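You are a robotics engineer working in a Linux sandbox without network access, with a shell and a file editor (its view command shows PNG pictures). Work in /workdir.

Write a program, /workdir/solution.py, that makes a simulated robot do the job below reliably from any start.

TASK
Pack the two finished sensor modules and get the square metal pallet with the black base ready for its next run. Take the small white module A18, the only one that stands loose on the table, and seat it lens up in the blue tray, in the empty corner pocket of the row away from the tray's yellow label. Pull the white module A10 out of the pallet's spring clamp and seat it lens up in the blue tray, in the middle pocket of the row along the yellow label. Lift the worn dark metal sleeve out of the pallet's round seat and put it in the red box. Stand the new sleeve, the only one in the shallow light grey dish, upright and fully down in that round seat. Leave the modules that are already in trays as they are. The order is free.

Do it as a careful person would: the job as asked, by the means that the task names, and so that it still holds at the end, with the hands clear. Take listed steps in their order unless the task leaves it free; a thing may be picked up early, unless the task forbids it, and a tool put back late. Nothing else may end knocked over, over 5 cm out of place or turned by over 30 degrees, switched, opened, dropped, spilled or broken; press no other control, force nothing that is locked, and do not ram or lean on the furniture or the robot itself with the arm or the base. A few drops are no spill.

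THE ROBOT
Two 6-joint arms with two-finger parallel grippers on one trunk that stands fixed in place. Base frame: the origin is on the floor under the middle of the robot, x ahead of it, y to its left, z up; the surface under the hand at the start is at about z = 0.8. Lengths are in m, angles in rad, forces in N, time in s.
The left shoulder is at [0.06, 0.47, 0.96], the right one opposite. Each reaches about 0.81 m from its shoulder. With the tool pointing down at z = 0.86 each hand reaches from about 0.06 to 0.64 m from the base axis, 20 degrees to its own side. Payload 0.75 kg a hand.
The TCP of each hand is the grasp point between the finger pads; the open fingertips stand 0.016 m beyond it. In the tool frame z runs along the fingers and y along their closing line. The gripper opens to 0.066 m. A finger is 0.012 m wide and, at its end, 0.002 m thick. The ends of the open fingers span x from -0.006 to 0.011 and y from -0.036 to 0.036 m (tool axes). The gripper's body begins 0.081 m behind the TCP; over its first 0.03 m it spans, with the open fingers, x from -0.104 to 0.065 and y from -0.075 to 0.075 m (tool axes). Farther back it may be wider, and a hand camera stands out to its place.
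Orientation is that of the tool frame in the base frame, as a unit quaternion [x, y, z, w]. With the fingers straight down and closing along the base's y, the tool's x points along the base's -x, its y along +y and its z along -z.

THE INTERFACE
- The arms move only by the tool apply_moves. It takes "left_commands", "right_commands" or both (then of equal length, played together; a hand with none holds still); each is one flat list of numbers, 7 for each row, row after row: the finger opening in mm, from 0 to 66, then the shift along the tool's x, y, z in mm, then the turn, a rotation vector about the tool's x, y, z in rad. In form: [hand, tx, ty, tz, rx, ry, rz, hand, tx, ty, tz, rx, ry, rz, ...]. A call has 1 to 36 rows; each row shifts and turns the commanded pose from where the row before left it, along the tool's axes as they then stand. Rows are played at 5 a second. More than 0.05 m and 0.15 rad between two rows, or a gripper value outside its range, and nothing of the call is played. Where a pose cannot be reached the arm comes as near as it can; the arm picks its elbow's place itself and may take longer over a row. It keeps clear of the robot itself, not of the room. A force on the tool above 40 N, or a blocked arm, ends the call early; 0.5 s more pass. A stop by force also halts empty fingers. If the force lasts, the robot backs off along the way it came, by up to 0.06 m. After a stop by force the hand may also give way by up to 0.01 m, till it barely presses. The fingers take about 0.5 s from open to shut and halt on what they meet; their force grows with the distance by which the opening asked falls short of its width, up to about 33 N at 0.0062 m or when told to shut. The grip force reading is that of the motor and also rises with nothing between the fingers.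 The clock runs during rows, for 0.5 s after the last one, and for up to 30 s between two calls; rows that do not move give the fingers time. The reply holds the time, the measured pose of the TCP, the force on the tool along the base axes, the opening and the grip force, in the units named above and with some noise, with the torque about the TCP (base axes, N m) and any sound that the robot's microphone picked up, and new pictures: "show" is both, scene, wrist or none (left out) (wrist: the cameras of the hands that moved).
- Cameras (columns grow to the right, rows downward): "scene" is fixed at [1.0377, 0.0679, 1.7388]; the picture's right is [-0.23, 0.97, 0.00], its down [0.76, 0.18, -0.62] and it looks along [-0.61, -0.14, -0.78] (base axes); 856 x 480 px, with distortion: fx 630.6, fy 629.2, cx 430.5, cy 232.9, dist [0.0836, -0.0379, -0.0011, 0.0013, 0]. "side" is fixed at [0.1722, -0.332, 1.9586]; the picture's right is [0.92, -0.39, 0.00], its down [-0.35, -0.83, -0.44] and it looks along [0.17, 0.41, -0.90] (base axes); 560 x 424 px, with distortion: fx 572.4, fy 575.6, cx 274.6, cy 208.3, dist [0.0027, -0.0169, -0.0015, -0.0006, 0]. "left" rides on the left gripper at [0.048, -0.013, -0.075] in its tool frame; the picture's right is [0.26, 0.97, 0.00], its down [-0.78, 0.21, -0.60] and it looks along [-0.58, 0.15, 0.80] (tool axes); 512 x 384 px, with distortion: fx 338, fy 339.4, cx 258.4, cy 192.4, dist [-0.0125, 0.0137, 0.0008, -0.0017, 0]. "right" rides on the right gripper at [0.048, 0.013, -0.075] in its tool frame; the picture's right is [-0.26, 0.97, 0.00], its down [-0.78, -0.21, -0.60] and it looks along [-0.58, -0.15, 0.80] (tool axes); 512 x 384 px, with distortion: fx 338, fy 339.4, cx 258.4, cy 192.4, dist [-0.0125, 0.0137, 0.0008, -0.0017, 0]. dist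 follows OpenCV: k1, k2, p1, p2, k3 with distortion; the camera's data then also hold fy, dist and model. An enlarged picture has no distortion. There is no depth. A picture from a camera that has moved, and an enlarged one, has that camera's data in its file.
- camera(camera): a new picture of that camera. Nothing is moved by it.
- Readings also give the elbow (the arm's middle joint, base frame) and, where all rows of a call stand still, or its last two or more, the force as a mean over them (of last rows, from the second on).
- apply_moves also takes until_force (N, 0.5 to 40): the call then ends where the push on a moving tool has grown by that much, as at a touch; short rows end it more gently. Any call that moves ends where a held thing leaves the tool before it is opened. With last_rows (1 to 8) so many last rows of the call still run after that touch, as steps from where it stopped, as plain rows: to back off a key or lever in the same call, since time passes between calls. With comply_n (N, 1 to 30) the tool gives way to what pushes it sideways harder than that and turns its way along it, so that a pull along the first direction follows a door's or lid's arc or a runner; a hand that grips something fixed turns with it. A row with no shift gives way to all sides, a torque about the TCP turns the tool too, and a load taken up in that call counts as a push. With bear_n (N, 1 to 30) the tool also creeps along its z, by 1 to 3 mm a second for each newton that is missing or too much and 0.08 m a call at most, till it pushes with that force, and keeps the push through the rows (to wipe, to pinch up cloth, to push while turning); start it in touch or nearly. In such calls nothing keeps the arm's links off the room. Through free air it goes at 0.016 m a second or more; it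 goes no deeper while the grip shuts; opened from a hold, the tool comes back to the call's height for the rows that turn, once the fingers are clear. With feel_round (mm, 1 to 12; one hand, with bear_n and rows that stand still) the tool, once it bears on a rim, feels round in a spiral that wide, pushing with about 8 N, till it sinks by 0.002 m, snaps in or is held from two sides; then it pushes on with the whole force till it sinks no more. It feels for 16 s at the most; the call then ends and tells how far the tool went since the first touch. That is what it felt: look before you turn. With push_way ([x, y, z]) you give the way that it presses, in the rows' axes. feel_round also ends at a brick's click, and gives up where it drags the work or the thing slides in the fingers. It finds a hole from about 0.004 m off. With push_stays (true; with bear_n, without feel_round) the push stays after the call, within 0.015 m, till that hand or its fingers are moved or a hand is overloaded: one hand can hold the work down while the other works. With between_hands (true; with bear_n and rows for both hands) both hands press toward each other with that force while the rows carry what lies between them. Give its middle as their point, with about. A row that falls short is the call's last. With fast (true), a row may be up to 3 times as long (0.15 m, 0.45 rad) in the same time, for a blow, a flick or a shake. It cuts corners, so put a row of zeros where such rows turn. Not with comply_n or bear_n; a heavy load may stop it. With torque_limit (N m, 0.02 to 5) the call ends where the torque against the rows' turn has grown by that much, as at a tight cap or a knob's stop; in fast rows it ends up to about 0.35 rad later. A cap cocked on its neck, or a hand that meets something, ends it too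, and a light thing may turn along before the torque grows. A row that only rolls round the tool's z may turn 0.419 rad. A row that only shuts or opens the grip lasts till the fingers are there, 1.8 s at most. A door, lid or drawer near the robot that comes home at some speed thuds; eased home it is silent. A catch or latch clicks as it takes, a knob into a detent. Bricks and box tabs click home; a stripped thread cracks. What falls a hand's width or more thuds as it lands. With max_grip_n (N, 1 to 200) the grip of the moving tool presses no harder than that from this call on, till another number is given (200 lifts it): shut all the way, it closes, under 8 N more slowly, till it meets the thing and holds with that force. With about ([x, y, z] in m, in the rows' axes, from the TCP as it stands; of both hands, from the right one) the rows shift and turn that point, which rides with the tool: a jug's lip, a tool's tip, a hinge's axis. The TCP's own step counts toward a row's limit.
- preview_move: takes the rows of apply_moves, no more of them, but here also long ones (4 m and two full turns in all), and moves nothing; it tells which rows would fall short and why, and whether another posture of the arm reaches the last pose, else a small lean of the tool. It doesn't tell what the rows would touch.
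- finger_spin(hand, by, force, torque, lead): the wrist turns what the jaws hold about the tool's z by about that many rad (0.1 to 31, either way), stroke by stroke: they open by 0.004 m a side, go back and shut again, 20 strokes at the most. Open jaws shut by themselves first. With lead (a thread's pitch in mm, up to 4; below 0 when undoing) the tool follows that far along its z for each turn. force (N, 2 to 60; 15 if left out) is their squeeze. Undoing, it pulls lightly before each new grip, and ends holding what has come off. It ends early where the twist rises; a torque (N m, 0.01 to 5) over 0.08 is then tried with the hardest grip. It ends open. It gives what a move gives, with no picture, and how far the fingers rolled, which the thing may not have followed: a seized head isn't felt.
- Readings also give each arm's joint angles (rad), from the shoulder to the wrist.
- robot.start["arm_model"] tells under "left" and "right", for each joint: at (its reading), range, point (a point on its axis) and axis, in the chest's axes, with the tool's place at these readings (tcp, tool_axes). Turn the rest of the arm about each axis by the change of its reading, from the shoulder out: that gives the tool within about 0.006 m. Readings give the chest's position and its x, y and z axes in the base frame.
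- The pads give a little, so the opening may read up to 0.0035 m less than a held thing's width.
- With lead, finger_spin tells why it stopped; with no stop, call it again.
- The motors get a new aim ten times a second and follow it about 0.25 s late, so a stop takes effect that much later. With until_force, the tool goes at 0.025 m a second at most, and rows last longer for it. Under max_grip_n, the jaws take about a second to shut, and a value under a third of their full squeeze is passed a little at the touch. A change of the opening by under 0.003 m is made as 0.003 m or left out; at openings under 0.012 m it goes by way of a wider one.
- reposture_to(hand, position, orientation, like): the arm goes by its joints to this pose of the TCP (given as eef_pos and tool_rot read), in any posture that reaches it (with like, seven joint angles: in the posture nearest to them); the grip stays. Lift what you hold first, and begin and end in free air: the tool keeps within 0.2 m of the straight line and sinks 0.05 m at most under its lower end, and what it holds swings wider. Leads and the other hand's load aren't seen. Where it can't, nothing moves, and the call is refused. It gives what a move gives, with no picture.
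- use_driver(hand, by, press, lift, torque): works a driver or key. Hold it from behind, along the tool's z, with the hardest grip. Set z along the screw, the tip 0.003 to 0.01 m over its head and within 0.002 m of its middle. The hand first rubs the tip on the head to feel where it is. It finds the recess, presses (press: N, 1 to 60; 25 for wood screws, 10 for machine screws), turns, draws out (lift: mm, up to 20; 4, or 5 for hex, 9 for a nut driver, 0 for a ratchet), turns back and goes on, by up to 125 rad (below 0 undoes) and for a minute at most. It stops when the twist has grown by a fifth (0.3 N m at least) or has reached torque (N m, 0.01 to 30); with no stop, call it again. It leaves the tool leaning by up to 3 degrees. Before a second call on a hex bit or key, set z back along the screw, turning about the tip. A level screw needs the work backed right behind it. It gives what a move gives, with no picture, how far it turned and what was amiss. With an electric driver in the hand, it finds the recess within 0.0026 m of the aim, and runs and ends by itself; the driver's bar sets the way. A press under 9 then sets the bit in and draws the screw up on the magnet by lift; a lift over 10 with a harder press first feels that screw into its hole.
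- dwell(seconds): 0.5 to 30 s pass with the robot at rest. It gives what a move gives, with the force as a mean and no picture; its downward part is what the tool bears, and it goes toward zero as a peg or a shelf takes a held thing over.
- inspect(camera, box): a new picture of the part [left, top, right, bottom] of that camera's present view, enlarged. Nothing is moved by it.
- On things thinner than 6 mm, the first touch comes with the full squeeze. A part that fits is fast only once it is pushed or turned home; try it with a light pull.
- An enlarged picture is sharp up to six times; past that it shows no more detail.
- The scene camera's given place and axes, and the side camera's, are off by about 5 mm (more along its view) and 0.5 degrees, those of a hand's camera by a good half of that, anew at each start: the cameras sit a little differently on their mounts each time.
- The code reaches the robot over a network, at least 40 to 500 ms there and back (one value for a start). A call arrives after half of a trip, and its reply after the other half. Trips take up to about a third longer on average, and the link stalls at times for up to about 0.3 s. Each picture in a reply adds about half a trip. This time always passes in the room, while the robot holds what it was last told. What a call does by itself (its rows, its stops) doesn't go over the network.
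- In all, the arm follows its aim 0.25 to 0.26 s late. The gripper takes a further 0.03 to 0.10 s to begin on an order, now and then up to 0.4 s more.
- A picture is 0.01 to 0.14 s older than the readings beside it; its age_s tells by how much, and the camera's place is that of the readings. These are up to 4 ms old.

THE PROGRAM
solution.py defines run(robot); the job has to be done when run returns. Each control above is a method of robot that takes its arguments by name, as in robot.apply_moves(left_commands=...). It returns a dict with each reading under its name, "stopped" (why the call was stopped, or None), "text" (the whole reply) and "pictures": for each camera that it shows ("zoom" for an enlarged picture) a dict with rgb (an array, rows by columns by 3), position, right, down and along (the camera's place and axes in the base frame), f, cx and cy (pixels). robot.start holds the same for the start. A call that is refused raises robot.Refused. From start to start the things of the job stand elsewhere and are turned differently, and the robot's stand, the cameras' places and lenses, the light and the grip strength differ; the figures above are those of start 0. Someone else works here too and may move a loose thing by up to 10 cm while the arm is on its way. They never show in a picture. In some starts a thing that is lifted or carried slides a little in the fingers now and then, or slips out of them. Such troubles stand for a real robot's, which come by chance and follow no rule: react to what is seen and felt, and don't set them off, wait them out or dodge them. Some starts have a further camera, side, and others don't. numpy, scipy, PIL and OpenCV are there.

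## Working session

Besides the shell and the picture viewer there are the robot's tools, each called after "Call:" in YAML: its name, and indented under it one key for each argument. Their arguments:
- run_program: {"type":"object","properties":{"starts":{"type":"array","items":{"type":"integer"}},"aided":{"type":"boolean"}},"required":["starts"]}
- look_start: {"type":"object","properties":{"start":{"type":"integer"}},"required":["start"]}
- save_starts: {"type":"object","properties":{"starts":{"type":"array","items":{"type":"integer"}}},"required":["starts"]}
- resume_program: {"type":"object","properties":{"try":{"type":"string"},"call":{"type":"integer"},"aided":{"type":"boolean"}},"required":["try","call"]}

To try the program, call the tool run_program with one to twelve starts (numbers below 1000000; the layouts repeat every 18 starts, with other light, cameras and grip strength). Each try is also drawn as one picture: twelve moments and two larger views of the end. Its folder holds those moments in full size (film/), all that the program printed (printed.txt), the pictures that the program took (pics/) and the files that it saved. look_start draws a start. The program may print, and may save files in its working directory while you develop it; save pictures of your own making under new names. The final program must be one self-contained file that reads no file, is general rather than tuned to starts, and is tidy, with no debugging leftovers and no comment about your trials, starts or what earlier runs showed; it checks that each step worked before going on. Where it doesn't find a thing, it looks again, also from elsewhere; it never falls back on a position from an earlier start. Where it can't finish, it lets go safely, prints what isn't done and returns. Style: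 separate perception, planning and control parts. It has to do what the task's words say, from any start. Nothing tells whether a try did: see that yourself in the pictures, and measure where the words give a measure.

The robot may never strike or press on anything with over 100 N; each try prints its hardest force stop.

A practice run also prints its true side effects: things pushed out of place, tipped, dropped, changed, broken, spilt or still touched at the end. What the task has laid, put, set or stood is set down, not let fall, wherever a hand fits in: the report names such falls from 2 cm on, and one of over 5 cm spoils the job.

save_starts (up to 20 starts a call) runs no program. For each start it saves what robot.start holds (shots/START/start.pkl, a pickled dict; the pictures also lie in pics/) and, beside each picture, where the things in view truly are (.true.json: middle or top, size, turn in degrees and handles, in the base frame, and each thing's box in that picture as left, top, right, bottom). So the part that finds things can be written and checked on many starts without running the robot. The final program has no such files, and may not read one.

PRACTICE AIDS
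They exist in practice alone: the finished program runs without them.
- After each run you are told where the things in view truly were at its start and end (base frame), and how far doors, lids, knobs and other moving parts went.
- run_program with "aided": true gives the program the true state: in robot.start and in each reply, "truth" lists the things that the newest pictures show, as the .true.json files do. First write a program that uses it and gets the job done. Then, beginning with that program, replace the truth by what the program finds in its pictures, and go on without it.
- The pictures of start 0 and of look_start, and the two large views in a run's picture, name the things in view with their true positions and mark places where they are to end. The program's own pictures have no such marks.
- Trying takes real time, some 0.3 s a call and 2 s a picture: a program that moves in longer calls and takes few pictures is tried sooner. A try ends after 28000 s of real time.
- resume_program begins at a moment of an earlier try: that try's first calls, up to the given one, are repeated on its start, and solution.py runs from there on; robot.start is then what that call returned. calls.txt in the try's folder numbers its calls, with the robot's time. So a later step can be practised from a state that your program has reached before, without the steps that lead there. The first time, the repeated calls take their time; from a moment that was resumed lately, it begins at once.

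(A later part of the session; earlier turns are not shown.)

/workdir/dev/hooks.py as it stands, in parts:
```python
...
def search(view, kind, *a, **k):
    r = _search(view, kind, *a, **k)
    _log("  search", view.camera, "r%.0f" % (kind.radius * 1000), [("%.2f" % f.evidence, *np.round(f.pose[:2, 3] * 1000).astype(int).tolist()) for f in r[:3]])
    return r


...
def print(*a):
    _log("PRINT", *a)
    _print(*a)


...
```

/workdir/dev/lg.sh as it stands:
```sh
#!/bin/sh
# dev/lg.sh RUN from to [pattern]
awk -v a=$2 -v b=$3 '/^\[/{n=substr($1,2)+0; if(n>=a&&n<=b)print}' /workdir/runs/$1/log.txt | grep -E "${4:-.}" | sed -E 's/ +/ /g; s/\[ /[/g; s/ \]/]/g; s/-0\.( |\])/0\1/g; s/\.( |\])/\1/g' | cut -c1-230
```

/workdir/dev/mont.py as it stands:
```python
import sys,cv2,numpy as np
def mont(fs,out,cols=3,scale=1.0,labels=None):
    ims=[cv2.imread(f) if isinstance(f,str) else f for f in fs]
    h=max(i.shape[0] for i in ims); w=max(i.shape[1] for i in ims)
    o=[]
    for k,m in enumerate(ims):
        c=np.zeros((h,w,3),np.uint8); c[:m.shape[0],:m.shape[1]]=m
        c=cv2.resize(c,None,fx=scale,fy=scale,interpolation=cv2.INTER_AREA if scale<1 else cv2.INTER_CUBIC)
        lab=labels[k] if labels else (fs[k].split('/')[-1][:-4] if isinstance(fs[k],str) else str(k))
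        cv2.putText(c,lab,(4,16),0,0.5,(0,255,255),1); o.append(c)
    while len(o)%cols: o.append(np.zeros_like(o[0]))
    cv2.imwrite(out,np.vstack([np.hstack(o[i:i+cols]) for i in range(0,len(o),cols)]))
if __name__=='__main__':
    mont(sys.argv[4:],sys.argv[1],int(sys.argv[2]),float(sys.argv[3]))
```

```bash
cd /workdir && cat dev/hooks.py; dev/lg.sh 017_start56 55 80 | head -70
```

```text
# ---------------------------------------------------------------- dev hooks
import pickle as _pk, traceback as _tb, time as _time, os as _os
np.set_printoptions(precision=1, suppress=True, linewidth=200)
_LOG, _REC, _N, _OBS = [], [], [0], []
_DRAW = _os.environ.get("DRAW")


def _log(*a):
    _LOG.append(f"[{_N[0]}] " + " ".join(str(x) for x in a))


def _d(A, B):
    d = difference(A, B)
    return np.r_[d[:3] * 1000, d[3:] / DEG]


class _Robot:
    def __init__(s, r):
        s.r, s.start, s.Refused = r, r.start, r.Refused
        _REC.append(("start", {}, s._slim(r.start)))

    def _slim(s, rep):
        rep = dict(rep)
        rep["pictures"] = {k: dict(c, rgb=cv2.imencode(".png", np.asarray(c["rgb"]))[1]) if not _DRAW else None for k, c in rep.get("pictures", {}).items()}
        return rep

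    def __getattr__(s, name):
        def call(**kw):
            _N[0] += 1
            rep = getattr(s.r, name)(**kw)
            _REC.append((name, kw, s._slim(rep)))
            _watch(rep)
            extra = [l for l in rep["text"].split("\n") if l and not l.startswith(("time", "left", "right", "chest"))]
            if name == "apply_moves" and extra: _log("TEXT", extra)
            if name == "apply_moves":
                side = "left" if "left_commands" in kw else "right"
                _log("move", side[0], "t=%.0f" % rep["time"], "rows", len(kw[side + "_commands"]) // 7, "open %.1f" % (rep[side + "_opening"] * 1000), "F", np.array(rep[side + "_wrist_force"]))
            return rep
        return call


def _overlay(view, shape, T, tag):
    if not _DRAW: return
    im = cv2.resize(view.rgb[..., ::-1].copy(), None, fx=2, fy=2, interpolation=cv2.INTER_CUBIC)
    o = Outline(view, shape, T)
    if len(o):
        for p, k in zip(o.pixels, o.matches(1.0)[1]):
            cv2.circle(im, tuple(np.round(((p + .5) * 2 - .5) * 8).astype(int)), 8, (0, 255, 0) if k > 0.4 else (0, 0, 255), -1, cv2.LINE_AA, 3)
    cv2.imwrite(f"{_DRAW}/{_N[0]:03d}_{tag}.jpg", im)


def _wrap(cls, name):
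    def deco(f):
        old = getattr(cls, name)
        setattr(cls, name, lambda *a, **k: f(old, *a, **k))
    return deco


@_wrap(World, "observe")
def _(old, w, view, name, **k):
    rel = inverse(view.pose) @ w[name]
    seen = old(w, view, name, **k)
    fit = _FITS[-1]
    if fit.count and not isinstance(name, tuple):
        _OBS.append((_N[0], name, view.camera, view.pose.copy(), inverse(view.pose) @ w[name], fit.score if seen else -1, [s.planes.astype(np.float32) for s in view.screens]))
    if fit.count:
        _log("  obs", view.camera[:2], name, "sc %.2f n %d sh %.2f" % (fit.score, fit.count, fit.share), "inn", _d(rel, inverse(view.pose) @ w[name]), "" if seen else "UNSEEN")
        _overlay(view, w.kinds[name].shape, w[name], str(name))
    return seen


@_wrap(World, "doubt")
def _(old, w, side, q, name):
    r = old(w, side, q, name)
    _log("  doubt", side, name, "%.1f" % (r * 1000))
    return r


@_wrap(World, "take_hold")
def _(old, w, view, name):
    old(w, view, name)
    h = w.hands[view.camera]
    _log("HOLD", name, "n", len(h.sight.rows), "mid", apply(h.hold, (0, 0, 0.01)) * 1000, "axis", h.hold[:3, 2] / DEG)
    _overlay(view, h.sight, w[name], "hold")


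@_wrap(World, "observe_held")
def _(old, w, view, margin):
    h = w.hands[view.camera]
    H = h.hold
    _FITS.clear()
    fit = old(w, view, margin)
    still, slid = _FITS[0], _FITS[-1]
    T = w.tool(h.side) @ H
    _log("  held", h.held, "still %.2f slid %.2f" % (still.evidence, slid.evidence), _d(T, slid.pose), "SLID" if h.hold is not H else "", _truth(h.held))
    _overlay(view, h.sight, w[h.held], "held")
    return fit


@_wrap(World, "let_go")
def _(old, w, view, *a):
    name = w.hands[view.camera].held
    T = w[name]
    old(w, view, *a)
    _log("  LETGO", name, "settled %.2f askew %.2f" % tuple(f.evidence for f in _FITS[-2:]), _d(T, _FITS[-2].pose), _d(T, _FITS[-1].pose), _truth(name))
    _overlay(view, w.hands[view.camera].sight, w[name], "letgo")


_FITS, _locate = [], locate


def locate(*a):
    _FITS[:] = _FITS[-3:] + [_locate(*a)]
    return _FITS[-1]


_IDX = {"A18": (0, 1), "A10": (2, 3), "worn": (4, 5), "new": (6, 7)}
_LAST = {}


def _truth(name):
    t = _REC[-1][2].get("truth")
    if not t or len(t) < 8 or t[7]["name"] != "round pallet seat": return ""
    a, b = (t[i] for i in _IDX[name])
    return "true %s tilt %s" % (np.round((np.array(a["centre"]) - b.get("top", b.get("centre"))) * 1000).astype(int), a["tilt"])


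def _watch(rep):
    t = rep.get("truth")
    if not t or len(t) < 8 or t[7]["name"] != "round pallet seat": return
    for i, n in enumerate(("A18", "pk18", "A10", "pk10", "worn", "box", "new", "seat")):
        p = np.array(t[i].get("centre", t[i].get("top")))
        held = any(rep.get(s + "_gripper_force", 0) > 5 and np.linalg.norm(p - rep[s + "_eef_pos"]) < 0.06 for s in SIDES)
        if "left_opening" not in rep: held = _LAST.get(n, (0, 0))[1]
        if n in _LAST and not held and np.linalg.norm(p - _LAST[n][0]) > 0.0025:
            _log("TRUTH", n, "was held" if _LAST[n][1] else "moved", np.round(_LAST[n][0] * 1000).astype(int), np.round(p * 1000).astype(int), "tilt", t[i].get("tilt"), "yaw", t[i]["yaw"])
        _LAST[n] = p, held


@_wrap(World, "try_pose")
def _(old, w, view, kind, T, cov, ties=None):
    r = old(w, view, kind, T, cov, ties)
    if ties is None: _log("  try", view.camera[:2], (T[:2, 3] * 1000), "sc %.2f n %d sh %.2f" % (r[1].score, r[1].count, r[1].share))
    return r


@_wrap(World, "calibrate")
def _(old, w, view):
    m = w.hands[view.camera].mount
    fit = old(w, view)
    _log("  cal", view.camera, "%.2f" % fit.score, _d(m, w.hands[view.camera].mount))
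    return fit


@_wrap(Arm, "follow")
def _(old, a, path, *x, **k):
    q0 = a.hand.joints.copy()
    r = old(a, path, *x, **k)
    _log("  bend %.2f dq" % (path[-1][2] - STRAIGHT_ELBOW), np.round((path[-1] - q0) * 1000).astype(int), "miss", (path[-1] - a.hand.joints) * 1000, "mm", (forward(a.side, a.hand.joints) - forward(a.side, path[-1]))[:3, 3] * 1000)
    return r


@_wrap(Planner, "carriage")
def _(old, p, name, goal):
    _pk.dump((p.world.belief.values, {s: (h.joints, h.opening, h.mount, h.held, h.hold) for s, h in p.world.hands.items()}, list(p.world.kinds), p.world.hosts, p.world.clutter.__dict__), open(f"{_DRAW or '.'}/plan{_N[0]:03d}.pkl", "wb"))
    r = old(p, name, goal)
    if r is None: return _log("PLAN", name, "none")
    g, pl = r
    _log("PLAN", name, g.side, "w %.0f tilt %.0f r %.1f" % (g.width * 1000, math.degrees(math.asin(g.pose[2, 0])), g.roughness), "to", pl.host, pl.pose(p.world)[:3, 3] * 1000, "yaw %.0f" % (yaw_of(pl.pose(p.world)) / DEG))
    return g, pl


@_wrap(Planner, "haul")
def _(old, p, name):
    r = old(p, name)
    if r: _log("PLAN haul", r[0].side, "r %.1f tilt %.0f" % (r[0].roughness, math.degrees(math.asin(r[0].pose[2, 0]))), _d(p.world[name], r[1] @ inverse(r[0].pose)))
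    return r


@_wrap(Job, "steer")
def _(old, j, *a, **k):
    n = _N[0]
    r = old(j, *a, **k)
    _log("STEER", _N[0] - n, "miss", r * 1000)
    return r


@_wrap(Job, "put")
def _(old, j, side, place, **k):
    name = j.world.hands[side].held
    r = old(j, side, place, **k)
    _log("PUT", name, _d(place.pose(j.world), j.world[name]), _truth(name), "play", j.arms[side].play.state[6:] * 1000, "err", j.world.belief[side][:6] / DEG, j.world.belief[side][6:] * 1000)
    return r


@_wrap(Job, "survey")
def _(old, j):
    old(j)
    _log("SURVEY", {n: (*np.round(j.world[n][:2, 3] * 1000).astype(int).tolist(), round(yaw_of(j.world[n]) / DEG)) for n in j.world.kinds}, j.filled)


_search = search


def search(view, kind, *a, **k):
    r = _search(view, kind, *a, **k)
    _log("  search", view.camera, "r%.0f" % (kind.radius * 1000), [("%.2f" % f.evidence, *np.round(f.pose[:2, 3] * 1000).astype(int).tolist()) for f in r[:3]])
    return r


_run, _print = run, print


def print(*a):
    _log("PRINT", *a)
    _print(*a)


def run(robot):
    t0 = _time.process_time()
    try:
        _run(_Robot(robot))
    except BaseException:
        _log(_tb.format_exc())
        _print(_tb.format_exc()[-600:])
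    finally:
        _log("cpu %.0f" % (_time.process_time() - t0))
        open(f"{_DRAW}/log.txt" if _DRAW else "log.txt", "w").write("\n".join(_LOG) + "\n")
        if not _DRAW: _pk.dump(_REC, open("rec.pkl", "wb"))
        _pk.dump(_OBS, open(f"{_DRAW}/obs.pkl" if _DRAW else "obs.pkl", "wb"))

[55] move r t=183 rows 23 open 35.1 F [-6.8 -8.9 -3.9]
[55] bend 1.34 dq [568 789 -353 -52 -442 329] miss [-0.9 -10.7 7.9 2.4 -10.1 6.1] mm [0.1 0 -2.4]
[55] obs ri dish sc 0.60 n 102 sh 0.77 inn [-5.8 6.7 1.2 0 -0.2 0.1] 
[55] obs ri tray sc 0.49 n 450 sh 0.66 inn [1.6 3.6 -0.3 -0.3 0.2 -0.1] 
[55] doubt right A18 3.3
[56] move r t=191 rows 32 open 35.1 F [-14 -19.9 -4.6]
[56] bend 0.69 dq [-37 492 -639 -385 -85 -1967] miss [-3 -2.9 -10 4.5 1.3 -2.2] mm [-2 -0.8 -4.8]
[56] obs ri A18 sc 0.59 n 159 sh 1.00 inn [0.1 2.5 -4.7 0.4 -0.3 0.1] 
[57] move r t=194 rows 10 open 35.1 F [-1.8 -2.1 2.1]
[57] bend 0.71 dq [-19 55 10 -3 -69 8] miss [-1.4 -5.3 4.9 -0.9 -6.9 2.7] mm [-1 0 -1.9]
[57] obs ri A18 sc 0.63 n 157 sh 1.00 inn [-0.2 0.1 0.3 -0.1 0.1 0] 
[57] STEER 1 miss [-1.2 0.2 -2.2]
[58] move r t=197 rows 10 open 35.1 F [1.7 1.6 -1.4]
[58] bend 0.68 dq [-22 63 -28 -3 -49 -2] miss [-1 -9.2 6.3 -1.1 2.4 1.4] mm [-0.1 1.3 -3.6]
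[58] obs ri A18 sc 0.66 n 151 sh 1.00 inn [0 0.3 0.9 -0.1 0 0] 
[59] move r t=200 rows 12 open 35.1 F [-1.5 -3 -0.8]
[59] bend 0.68 dq [-2 -12 9 0 2 1] miss [0.3 -1.8 -7.3 3.2 6.9 -1.5] mm [-0.1 -0.8 -3.1]
[59] obs ri A18 sc 0.67 n 160 sh 1.00 inn [-0.1 -0.3 0.4 -0.1 0 0] 
[60] move r t=204 rows 12 open 35.1 F [1.5 2.7 0.7]
[60] bend 0.68 dq [0 -2 -8 4 7 -1] miss [0.9 -1.6 2.9 -0.8 -1.2 -1] mm [0.5 -0.1 -0.1]
[60] obs ri A18 sc 0.70 n 153 sh 1.00 inn [0 0.2 -0.1 0 0 0] 
[60] STEER 3 miss [0.4 0.1 -0.1]
[61] move r t=206 rows 8 open 35.1 F [-16.1 -21.1 0.3]
[61] bend 0.65 dq [-11 42 -26 0 -19 -6] miss [1.1 0.6 7.2 -0.4 -8.2 4.6] mm [0.9 -0.4 2.5]
[61] obs ri A18 sc 0.56 n 163 sh 1.00 inn [0 0.1 0.3 0.1 0 0] 
[62] move r t=208 rows 7 open 35.1 F [4.3 6.8 1.4]
[62] bend 0.65 dq [1 2 4 0 -5 2] miss [0.4 1 -3.7 1.7 0.9 -2.6] mm [0 -0.8 -0.5]
[62] obs ri A18 sc 0.52 n 193 sh 1.00 inn [0.1 -0.2 0.2 0.1 0 0] 
[62] STEER 2 miss [0.1 -1 -0.7]
[63] move r t=210 rows 2 open 20.7 F [6.3 7.4 1.7]
[63] obs ri A18 sc 0.47 n 158 sh 0.96 inn [0.2 0.8 0.1 0 0 -0.1] 
[63] HOLD A18 n 143 mid [3.7 -0.2 12.6] axis [24.3 0 -51.9]
[64] move r t=213 rows 12 open 20.7 F [2.8 2.6 -5.2]
[64] bend 0.61 dq [0 -41 -40 14 74 -34] miss [0.1 -16 3 0.2 -4.3 4.2] mm [-0.9 -1.6 -9.1]
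[64] held A18 still 0.70 slid 0.69 [0.1 -0.1 -0.1 -0.1 -0.1 0] true [147 91 35] tilt 1
[64] PLAN A18 right w 21 tilt 25 r 0.0 to tray [366.7 -121.9 805] yaw 90
[65] move r t=221 rows 28 open 20.7 F [14.2 19.9 -1.1]
[65] bend 0.92 dq [74 -197 316 141 464 1501] miss [0.8 -13.9 5.5 0 0.4 4.5] mm [0.4 -0.1 -5.3]
[65] held A18 still 0.15 slid 0.65 [-0.1 0.1 -5.8 0 -2.2 0.2] SLID true [0 -2 42] tilt 2
[65] obs ri tray sc 0.57 n 250 sh 0.32 inn [0.2 1.7 1 0.4 -0.4 -0.1] 
[66] move r t=224 rows 8 open 20.7 F [-1.5 0.9 0]
[66] bend 0.90 dq [11 36 -17 -17 1 28] miss [1.7 -0.5 3.3 2.5 -2.7 2.7] mm [1.2 -0.5 0.8]
[66] held A18 still 0.66 slid 0.66 [0 0 -0.1 0 0 0] true [1 -1 31] tilt 1
[66] obs ri tray sc 0.61 n 243 sh 0.31 inn [0 0.1 0.2 0 -0.1 0] 
[66] STEER 1 miss [1.3 -0.6 0.7]
[67] move r t=227 rows 8 open 20.7 F [-4.2 -7.1 1]
[67] bend 0.91 dq [2 12 13 2 -25 8] miss [1.9 6.7 -1.8 2.4 2.7 -1.7] mm [1.6 -0.1 2.7]
[67] held A18 still 0.67 slid 0.67 [0 0 -0.1 0 0 0] true [1 0 24] tilt 1
[67] obs ri tray sc 0.61 n 230 sh 0.29 inn [0.2 0 0 0 0 0] 
[68] move r t=230 rows 7 open 20.7 F [-4.4 -5.4 -0.1]
[68] bend 0.91 dq [2 7 -2 2 2 -2] miss [-2.1 1.8 -1.7 -1.6 -3.2 1.4] mm [-1.5 0.1 0.7]
[68] held A18 still 0.64 slid 0.64 [0 0 0 0 -0.1 0] true [-2 0 22] tilt 0
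[68] obs ri tray sc 0.53 n 247 sh 0.31 inn [-0.2 0.1 0 0 0 0] 
[69] move r t=232 rows 7 open 20.7 F [-6.9 -10.3 -1]
[69] bend 0.91 dq [-2 2 -2 -1 -3 2] miss [1.7 -0.3 -0.5 0.4 4 0.1] mm [1 -0.1 -0.5]
[69] held A18 still 0.65 slid 0.65 [0 0 -0.1 0 0 0] true [0 0 20] tilt 1
[69] obs ri tray sc 0.54 n 231 sh 0.29 inn [0.1 -0.1 0 0 0 0] 
[70] move r t=236 rows 12 open 20.7 F [-10.3 -15.3 -1.1]
[70] bend 0.91 dq [1 -1 1 0 3 1] miss [-1.3 2.5 -3.2 -1.2 -2.3 0.5] mm [-1.2 -0.3 0.6]
[70] held A18 still 0.60 slid 0.64 [0.3 0.1 0.8 -0.1 -0.7 -0.2] true [-2 0 22] tilt 1
[70] obs ri tray sc 0.53 n 252 sh 0.32 inn [-0.1 0.1 0 0 0 0] 
[71] move r t=239 rows 7 open 20.7 F [-3.2 -5.8 -0.6]
[71] bend 0.91 dq [-1 3 -4 -1 -1 0] miss [-1.6 0.5 2 0.9 -0.9 0.3] mm [-0.2 0.8 0.8]
[71] held A18 still 0.67 slid 0.67 [0 -0.1 -0.2 -0.1 0 0] true [-1 1 22] tilt 1
[71] obs ri tray sc 0.54 n 248 sh 0.31 inn [0.1 0.1 0 0 0 0] 
[71] STEER 5 miss [-0.2 0.7 0.7]
[72] move r t=242 rows 9 open 20.7 F [-1.2 -1.9 2.9]
[72] bend 0.92 dq [-1 11 7 0 -16 4] miss [-0.5 3.5 5.1 2 -4.4 3.9] mm [0.8 0.9 3.2]
[72] held A18 still 0.54 slid 0.63 [0.5 0 -0.3 0.3 -2.5 0] true [0 1 17] tilt 3
[72] obs ri tray sc 0.58 n 222 sh 0.28 inn [0.1 -0.1 0 0 0 0] 
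```

```bash
cd /workdir && ls runs | wc -l; for d in runs/01[2-7]_start*; do grep -E "SLID" $d/log.txt | sed -E 's/ +/ /g; s/\[ /[/g; s/ \]/]/g' | python3 -c "
import sys,re
for l in sys.stdin:
    m=re.search(r'held (\w+) still (\S+) slid (\S+) \[([^\]]*)\]',l)
    v=[float(x) for x in m.group(4).split()]
    if v[2]<-1.5: print('${d##*/}',l.strip()[:130])
"; done; grep -l "left the tool" runs/*/log.txt
```

```text
85
012_start6 [46] held A10 still 0.40 slid 0.61 [0. 0.1 -3.3 0.5 -0.2 -0.] SLID true [1 0 18] tilt 0
013_start10 [42] held A10 still 0.13 slid 0.71 [0.1 0.1 -3.6 3.6 0.2 -0.2] SLID true [2 23 50] tilt 4
013_start11 [62] held A18 still -0.24 slid 0.64 [-0. -0.3 -2.7 -0.9 -0.1 0.3] SLID true [-1 1 26] tilt 3
013_start13 [119] held A10 still 0.40 slid 0.61 [0. 0.2 -2.9 0.8 -0.5 -0.1] SLID true [70 171 64] tilt 1
013_start13 [253] held A18 still 0.25 slid 0.59 [-0.1 0. -4.5 0.2 0.9 -0.1] SLID true [63 -16 45] tilt 1
014_start19 [65] held A10 still 0.25 slid 0.46 [0. -0. -3.4 1.4 0. -0.2] SLID true [-1 12 48] tilt 3
014_start22 [117] held A18 still 0.41 slid 0.70 [-0.2 0. -2.9 0.2 -2. 0.2] SLID true [-1 -2 48] tilt 2
014_start23 [27] held worn still 0.05 slid 0.50 [-0.8 0.8 -2.4 2.3 2.5 0.] SLID true [2 0 36] tilt 1
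014_start24 [23] held worn still -0.28 slid 0.56 [-0.7 0.7 -2.6 1. 1.3 -0.] SLID true [7 -4 35] tilt 5
014_start7 [126] held A18 still 0.15 slid 0.61 [0.6 0. -1.6 -0. -1.9 -0.1] SLID true [-244 -62 20] tilt 1
015_start29 [63] held A18 still 0.00 slid 0.59 [0. -2.1 -4.5 -17.1 -0.6 1.] SLID true [282 186 36] tilt 16
015_start29 [66] held A18 still 0.38 slid 0.56 [0. 1.3 -2.7 -3.7 -0.1 -0.2] SLID true [5 228 91] tilt 4
015_start29 [129] held new still 0.16 slid 0.42 [-0.4 -0.6 -2.3 2.8 -1.7 -0.] SLID true [-2 -3 35] tilt 1
015_start32 [79] held A18 still 0.43 slid 0.71 [-0. 0.3 -3.3 1.6 0.1 0.1] SLID true [0 1 51] tilt 1
015_start37 [22] held worn still 0.32 slid 0.47 [-0.1 0.1 -1.6 0.5 0.7 -0.] SLID true [6 -1 34] tilt 1
015_start40 [36] held A10 still -0.21 slid 0.55 [0.1 -0.6 -3.4 -1.8 0. -0.1] SLID true [-2 0 48] tilt 2
015_start41 [36] held A10 still -0.21 slid 0.57 [-0.1 0.3 -3.3 0.6 0.2 0.1] SLID true [-88 32 43] tilt 1
015_start41 [60] held A10 still 0.08 slid 0.60 [-0.1 0. -3.9 0.4 2. -0.] SLID true [-2 -1 49] tilt 2
015_start43 [117] held new still 0.27 slid 0.74 [0.3 -0.2 -1.7 -0.6 -0.7 0.] SLID true [0 0 50] tilt 1
015_start44 [38] held A10 still 0.22 slid 0.55 [-0.1 -0.6 -3.3 -0.3 0.1 -0.2] SLID true [6 12 49] tilt 0
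015_start44 [85] held A18 still -0.15 slid 0.59 [0.1 -0. -3.5 0.3 -0.3 -0.4] SLID true [0 0 17] tilt 1
016_start46 [73] held A18 still -0.13 slid 0.54 [0.3 0.1 -8.3 0.9 -1.5 0.2] SLID true [-163 27 38] tilt 3
016_start48 [38] held A10 still 0.09 slid 0.51 [0. -1.1 -3.8 -1. -0. -0.5] SLID true [3 1 46] tilt 1
016_start49 [66] held A18 still 0.42 slid 0.51 [-0.3 0.1 -2.8 0.6 1.5 0.3] SLID true [-1 1 52] tilt 1
016_start51 [57] held A18 still -0.43 slid 0.50 [0.1 0.8 -2.6 3.3 -0.4 0.3] SLID true [-1 -1 49] tilt 4
017_start56 [65] held A18 still 0.15 slid 0.65 [-0.1 0.1 -5.8 0. -2.2 0.2] SLID true [0 -2 42] tilt 2
017_start59 [98] held A18 still 0.47 slid 0.51 [-0. -0.1 -2.6 -0.2 0.2 0.3] SLID true [1 0 26] tilt 1
runs/015_start43/log.txt
```

```bash
cd /workdir && grep -n -B14 -A6 "left the tool" runs/015_start43/log.txt | sed -E 's/ +/ /g; s/\[ /[/g; s/ \]/]/g' | cut -c1-200 | head -60; dev/lg.sh 017_start43 60 110 "PLAN|HOLD|PUT|PRINT|TRUTH|LETGO|search|try"
```

```text
311-[86] bend 0.51 dq [-3 3 -1 10 1 -16] miss [-2.4 -3.3 2.8 -2.2 -0.9 3.2] mm [1.3 1.5 -1.1]
312-[86] obs le A18 sc 0.53 n 174 sh 0.71 inn [0. -0.1 -0.2 0.1 0.1 0.1] 
313-[87] move l t=318 rows 7 open 27.8 F [-8.9 8.9 -2.6]
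314-[87] bend 0.51 dq [-3 -3 3 2 -1 -2] miss [-2. -2.2 5.9 4. -4.5 -5.2] mm [0.8 0.6 0.2]
315-[87] obs le A18 sc 0.52 n 184 sh 0.74 inn [-0.2 0.1 0.1 0.1 0.1 0.2] 
316-[87] STEER 3 miss [0.6 0.4 0.1]
317-[88] move l t=319 rows 2 open 11.2 F [0.8 0.2 -0.7]
318-[88] obs le A18 sc 0.50 n 180 sh 0.72 inn [0.6 0.1 0.2 0. 0.1 6.4] 
319-[88] HOLD A18 n 151 mid [10.3 5. 25.7] axis [-32.7 -0.2 -47.]
320-[89] move l t=323 rows 12 open 11.2 F [-8. 7.2 -5.6]
321-[89] bend 0.46 dq [0 -36 -47 -17 80 26] miss [0.3 2.1 -11.1 -3.2 4.2 5.1] mm [-0.8 1. -2.5]
322-[89] held A18 still 0.69 slid 0.69 [0. 0.3 -0.1 0.3 0. -0.] true [79 158 42] tilt 1
323-[89] PLAN A18 left w 11 tilt -35 r 6.0 to None [335. -95. 800.] yaw -150
324-[90] TRUTH A18 was held [601 34 847] [502 -49 814] tilt 112 yaw 120.0
325:[90] TEXT ['stopped in row 10 (left hand): the held thing left the tool; the commanded pose is now the measured one']
326-[90] move l t=328 rows 24 open 0.0 F [-5.2 6.8 -2.5]
327:[90] PRINT the left arm did not get there (stopped in row 10 (left hand): the held thing left the tool; the commanded pose is now the measured one)
328-[90] PLAN A18 left w 0 tilt -35 r 6.0 to None [335. -95. 800.] yaw -150
329-[91] move l t=332 rows 13 open 0.0 F [5.1 -9.7 -1.6]
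330-[91] bend 1.06 dq [-144 -99 288 -183 -203 309] miss [2.1 14.5 5.1 -10.1 5. 4.6] mm [1.5 -2.9 11.5]
331-[91] PRINT A18 is not where it was
332-[92] move l t=334 rows 2 open 9.9 F [2.8 -3.7 0.5]
333-[93] move l t=337 rows 12 open 9.9 F [4.4 -10. -0.8]
[60] HOLD A10 n 190 mid [3.1 -0.1 12.6] axis [-10.1 -0.1 -56.4]
[61] PLAN A10 right w 21 tilt -10 r 0.0 to tray [465.4 -67.8 804.2] yaw -90
[67] LETGO A10 settled 0.55 askew 0.55 [-0.5 -0.1 -0.6 -0.1 -0.5 -0.3] [-0.6 0 -0.7 0.2 -0.5 -0.4] true [0 1 14] tilt 0
[68] PUT A10 [-0.7 0.6 0.1 0 -0.2 -0.2] true [0 1 14] tilt 0 play [-0.2 -15.5 -5.5 0.9 -3.5 -0.1 2 15.1 5.4 1.4 4.3 1.7 -54.6 39.1] err [-0.8 -0.2 -0.1 3.9 0.2 2.8] [0 -4.7 -1.5]
[68] PLAN A18 none
[68] PLAN haul right r 1.7 tilt -45 [49.3 8.1 0 0 0 -40]
[76] PRINT the fingers did not close on A18
[78] PLAN A18 none
[78] PLAN haul right r 2.2 tilt -50 [49.4 7.6 0.1 0 0 -40]
[80] PRINT A18 is not where it was
[85] search scene r20 [('0.45', 522, -13), ('0.35', 468, -66), ('0.15', 468, -73)]
[86] search scene r20 [('0.14', 557, 192), ('0.13', 557, 184), ('0.04', 437, 78)]
[87] search scene r20 [('0.60', 620, 71), ('0.11', 618, 74), ('0.10', 614, 70)]
[87] PLAN A18 none
[87] PLAN haul left r 3.6 tilt -40 [-49.1 -9.2 0 0 0 20]
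[95] HOLD A18 n 191 mid [9.1 5.3 26.8] axis [-36.8 -0.2 -43.9]
[101] LETGO A18 settled 0.64 askew 0.64 [0.1 -0.8 -1.2 0.3 -0.2 0] [0.2 -0.7 -1.2 0.6 -0.3 -0.2] true [149 212 9] tilt 0
[102] PUT A18 [0.1 -0.4 0 0 0 0.1] true [149 212 9] tilt 0 play [-0.8 -21.6 -4.2 -0.4 -5.6 0 3.2 20.7 6.1 1.1 1.6 1.4 -48.5 25.3] err [0 0.3 -0.1 -0.6 -1.5 2.1] [-5.4 4.5 2.2]
[102] PLAN A18 left w 37 tilt -45 r 1.5 to None [335 -155 800] yaw 180
[110] HOLD A18 n 154 mid [-0.3 -0.2 17.7] axis [-40.2 0.3 -40.8]
```

```bash
cd /workdir && dev/lg.sh 017_start43 68 81 | cut -c1-150; python3 - <<'E'
import pickle,numpy as np
R=pickle.load(open('/workdir/runs/017_start43/rec.pkl','rb'))
for i in range(66,90):
    t=R[i][2].get('truth')
    if t: print(i,R[i][0],t[0]['name'],t[0].get('centre'),t[0].get('yaw'),t[0].get('tilt'),len(t))
E
```

```text
[68] move r t=247 rows 11 open 29.9 F [1 2.1 -4.1]
[68] bend 0.84 dq [-12 -84 -12 -4 96 2] miss [0.1 -13.2 -10.3 -2.6 9.4 4.2] mm [-1.8 -1.1 -10.5]
[68] obs ri tray sc 0.49 n 398 sh 0.47 inn [-0.2 0.3 -0.2 -0.1 0 0] 
[68] obs ri A10 sc 0.50 n 230 sh 1.00 inn [0.4 -0.1 0.2 0 0 0] 
[68] PUT A10 [-0.7 0.6 0.1 0 -0.2 -0.2] true [0 1 14] tilt 0 play [-0.2 -15.5 -5.5 0.9 -3.5 -0.1 2 15.1 5.4 1.4 4.3 1.7 -54.6 39.1] err [-0.8 -0.2 -0.
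[68] PLAN A18 none
[68] PLAN haul right r 1.7 tilt -45 [49.3 8.1 0 0 0 -40]
[69] move r t=253 rows 2 open 26.8 F [-2.4 -2.2 -5.8]
[69] doubt right A18 2.0
[69] doubt right A18 2.0
[70] move r t=258 rows 21 open 26.8 F [-1.9 -3.1 -0.5]
[70] bend 1.11 dq [20 -81 264 172 -826 460] miss [-0.6 1.1 2 15.1 -4.1 -17.4] mm [0.3 -0.5 0.7]
[70] obs ri dish sc 0.51 n 82 sh 0.62 inn [-1 0.3 -0.2 0.5 -0.4 -0.6] 
[70] obs ri A18 sc 0.45 n 239 sh 1.00 inn [1.7 -0.6 0.4 0.1 0 0.3] 
[71] move r t=262 rows 12 open 26.8 F [-14.7 -11.5 -1.4]
[71] bend 0.80 dq [-53 200 -305 30 116 -46] miss [-0.9 -3.9 7.7 0 -9.8 0.6] mm [-0.7 0.8 -0.7]
[71] obs ri A18 sc 0.52 n 214 sh 1.00 inn [-0.5 0.3 -0.2 0.1 0 -0.1] 
[71] STEER 1 miss [-1.1 0.4 -0.5]
[72] move r t=264 rows 10 open 26.8 F [1.9 1.6 0.9]
[72] bend 0.60 dq [9 138 -192 -45 41 55] miss [-1.3 0.8 0.1 6 -2.3 -5.7] mm [-0.5 0.1 0.2]
[72] obs ri A18 sc 0.49 n 229 sh 1.00 inn [-0.2 0.1 -0.3 0.1 0 0.1] 
[72] STEER 1 miss [-0.6 -0.1 0.5]
[73] move r t=267 rows 8 open 26.8 F [-20.8 -18 1.7]
[73] bend 0.45 dq [3 101 -156 -21 50 26] miss [0.1 8.7 -5.9 -3.6 0.7 4.3] mm [-0.2 0.3 3.9]
[73] obs ri A18 sc 0.41 n 236 sh 1.00 inn [-0.2 0.3 0.2 0 0.1 0.3] 
[74] move r t=270 rows 7 open 26.8 F [15.1 14.4 0.1]
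[74] bend 0.44 dq [-2 11 -10 4 3 -6] miss [-0.9 -11 14.6 2.5 -8.9 -1.1] mm [-0.3 0.6 -3]
[74] obs ri A18 sc 0.38 n 226 sh 0.97 inn [0.2 -0.1 -0.6 0 0 0] 
[75] move r t=273 rows 12 open 26.8 F [-13 -10.8 1]
[75] bend 0.45 dq [-1 -13 20 4 -13 -3] miss [0.3 5.2 -8.2 -3.8 4.4 6.8] mm [-0.3 -0.2 0.9]
[75] obs ri A18 sc 0.41 n 230 sh 1.00 inn [-0.1 0 0.3 0 0.1 0.1] 
[75] STEER 3 miss [-0.2 -0.3 0.7]
[76] move r t=275 rows 2 open 0.0 F [-9.1 -7.6 0.7]
[76] PRINT the fingers did not close on A18
[77] move r t=276 rows 2 open 9.9 F [-9.3 -7.3 1]
[78] move r t=279 rows 12 open 9.9 F [16.6 14.5 -2.3]
[78] bend 0.80 dq [-13 -238 339 61 -95 -79] miss [0.2 3.3 -11.2 -5.8 10 4.7] mm [-0.6 -0.6 -1]
[78] PLAN A18 none
[78] PLAN haul right r 2.2 tilt -50 [49.4 7.6 0.1 0 0 -40]
[79] move r t=285 rows 2 open 28.1 F [2 3 -2.9]
[79] doubt right A18 4.6
[79] doubt right A18 4.6
[80] move r t=291 rows 21 open 28.1 F [6.2 6.5 2]
[80] bend 1.10 dq [77 -152 291 -385 -258 524] miss [-1.2 -2.6 7.5 1.3 -5.1 -2.9] mm [0.4 1.2 0.7]
[80] obs ri dish sc 0.56 n 97 sh 0.73 inn [-2.2 1.4 0.1 0.1 0.1 0.3] 
[80] obs ri A18 sc -0.10 n 223 sh 0.84 inn [0 0 0 0 0 0] UNSEEN
[80] obs ri A18 sc 0.03 n 116 sh 0.54 inn [0 0 0 0 0 0] UNSEEN
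[80] PRINT A18 is not where it was
[81] move r t=294 rows 12 open 28.1 F [-1.7 -3.3 -4.5]
[81] bend 1.29 dq [1 -172 199 -11 -27 12] miss [0.4 -3.2 0.2 14.6 -3.6 -16.7] mm [0.3 -1.1 -2.4]
66 apply_moves sensor module [0.602, 0.033, 0.814] -109.0 0 16
67 apply_moves sensor module [0.602, 0.033, 0.814] -109.0 0 16
68 apply_moves sensor module [0.602, 0.033, 0.814] -109.0 0 16
69 apply_moves sensor module [0.602, 0.033, 0.814] -109.0 0 16
70 apply_moves sensor module [0.602, 0.033, 0.814] -109.0 0 16
71 apply_moves sensor module [0.602, 0.033, 0.814] -109.0 0 16
72 apply_moves sensor module [0.602, 0.033, 0.814] -109.0 0 16
73 apply_moves sensor module [0.602, 0.033, 0.814] -109.0 0 16
74 apply_moves sensor module [0.602, 0.033, 0.814] -109.0 0 16
75 apply_moves sensor module [0.602, 0.033, 0.814] -109.0 0 16
76 apply_moves sensor module [0.622, 0.068, 0.814] -170.0 0 16
77 apply_moves sensor module [0.622, 0.068, 0.814] -170.0 0 16
78 apply_moves sensor module [0.622, 0.068, 0.814] -170.0 0 16
79 apply_moves sensor module [0.622, 0.068, 0.814] -170.0 0 16
80 apply_moves sensor module [0.622, 0.068, 0.814] -170.0 0 16
81 apply_moves sensor module [0.622, 0.068, 0.814] -170.0 0 16
82 apply_moves sensor module [0.622, 0.068, 0.814] -170.0 0 13
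83 camera sensor module [0.622, 0.068, 0.814] -170.0 0 13
84 inspect sensor module [0.622, 0.068, 0.814] -170.0 0 13
85 inspect sensor module [0.622, 0.068, 0.814] -170.0 0 13
86 inspect sensor module [0.622, 0.068, 0.814] -170.0 0 13
87 inspect sensor module [0.622, 0.068, 0.814] -170.0 0 13
88 apply_moves sensor module [0.622, 0.068, 0.814] -170.0 0 13
89 apply_moves sensor module [0.622, 0.068, 0.814] -170.0 0 16
```

```bash
cd /workdir && python3 dev/pic.py 017_start43 2 1.0 75 76 94 95; cat dev/pic.py
```

```text
# python3 dev/pic.py RUN cols scale calls...  -> v/a.png (raw pictures of those calls)
import sys,pickle,cv2
sys.path.insert(0,'/workdir/dev')
from mont import mont
R=pickle.load(open(f'/workdir/runs/{sys.argv[1]}/rec.pkl','rb')); ims=[];names=[]
for n in sys.argv[4:]:
    for k,c in R[int(n)][2]['pictures'].items(): ims.append(cv2.imdecode(c['rgb'],1)[...,::-1].copy()); names.append(f'{n} {k}')
mont(ims,'/workdir/v/a.png',int(sys.argv[2]),float(sys.argv[3]),names)
```

View /workdir/v/a.png

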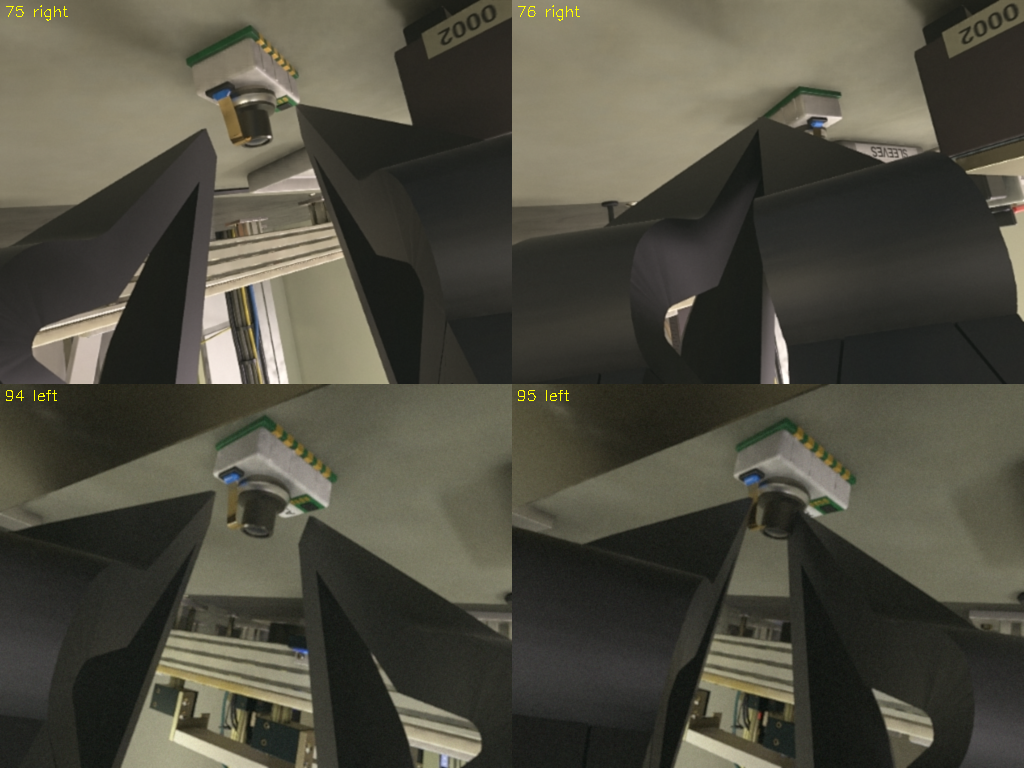

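```bash
cd /workdir && dev/lg.sh 016_start46 66 76 "PLAN|HOLD|held|move" | cut -c1-150; python3 dev/pic.py 016_start46 2 1.0 71 72 73 74
```

```text
[66] move l t=262 rows 36 open 34.8 F [-21.3 16.8 -2.8]
[67] move l t=264 rows 6 open 34.8 F [-14 10.1 -3.4]
[68] move l t=267 rows 10 open 34.8 F [-0.1 0.4 0.3]
[69] move l t=270 rows 10 open 34.8 F [2.5 -1 1.9]
[70] move l t=273 rows 8 open 34.8 F [5.1 -5 1.3]
[71] move l t=275 rows 2 open 20.8 F [-8.1 6 0.2]
[71] HOLD A18 n 177 mid [2.5 -0.3 12.5] axis [-19.5 0.1 -53.9]
[72] move l t=278 rows 12 open 20.8 F [25.9 -19.9 -1.3]
[72] held A18 still 0.64 slid 0.64 [0 0 0 0 0.1 0] true [122 196 39] tilt 0
[72] PLAN A18 left w 21 tilt -20 r 0.0 to None [275 -95 800] yaw 120
[73] move l t=286 rows 25 open 14.9 F [0.3 1.2 -0.3]
[73] held A18 still -0.13 slid 0.54 [0.3 0.1 -8.3 0.9 -1.5 0.2] SLID true [-163 27 38] tilt 3
[73] held A18 still 0.55 slid 0.55 [-0.1 0.1 -0.2 0.3 -0.4 -0.1] true [-163 27 38] tilt 3
[74] move l t=289 rows 8 open 14.9 F [-2.7 9.5 -1.4]
[74] held A18 still 0.56 slid 0.56 [-0.1 0.1 -0.3 0.3 -0.4 0] true [-163 27 22] tilt 1
[75] move l t=292 rows 8 open 14.9 F [2.2 -5.8 2.9]
[75] held A18 still 0.57 slid 0.57 [-0.1 0.1 -0.3 0.4 -0.5 0] true [-164 26 14] tilt 1
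[76] move l t=295 rows 8 open 14.9 F [0.1 -2.7 -0.6]
[76] held A18 still 0.57 slid 0.58 [-0.1 0.1 -0.3 0.3 -0.5 -0.1] true [-164 26 9] tilt 1
```

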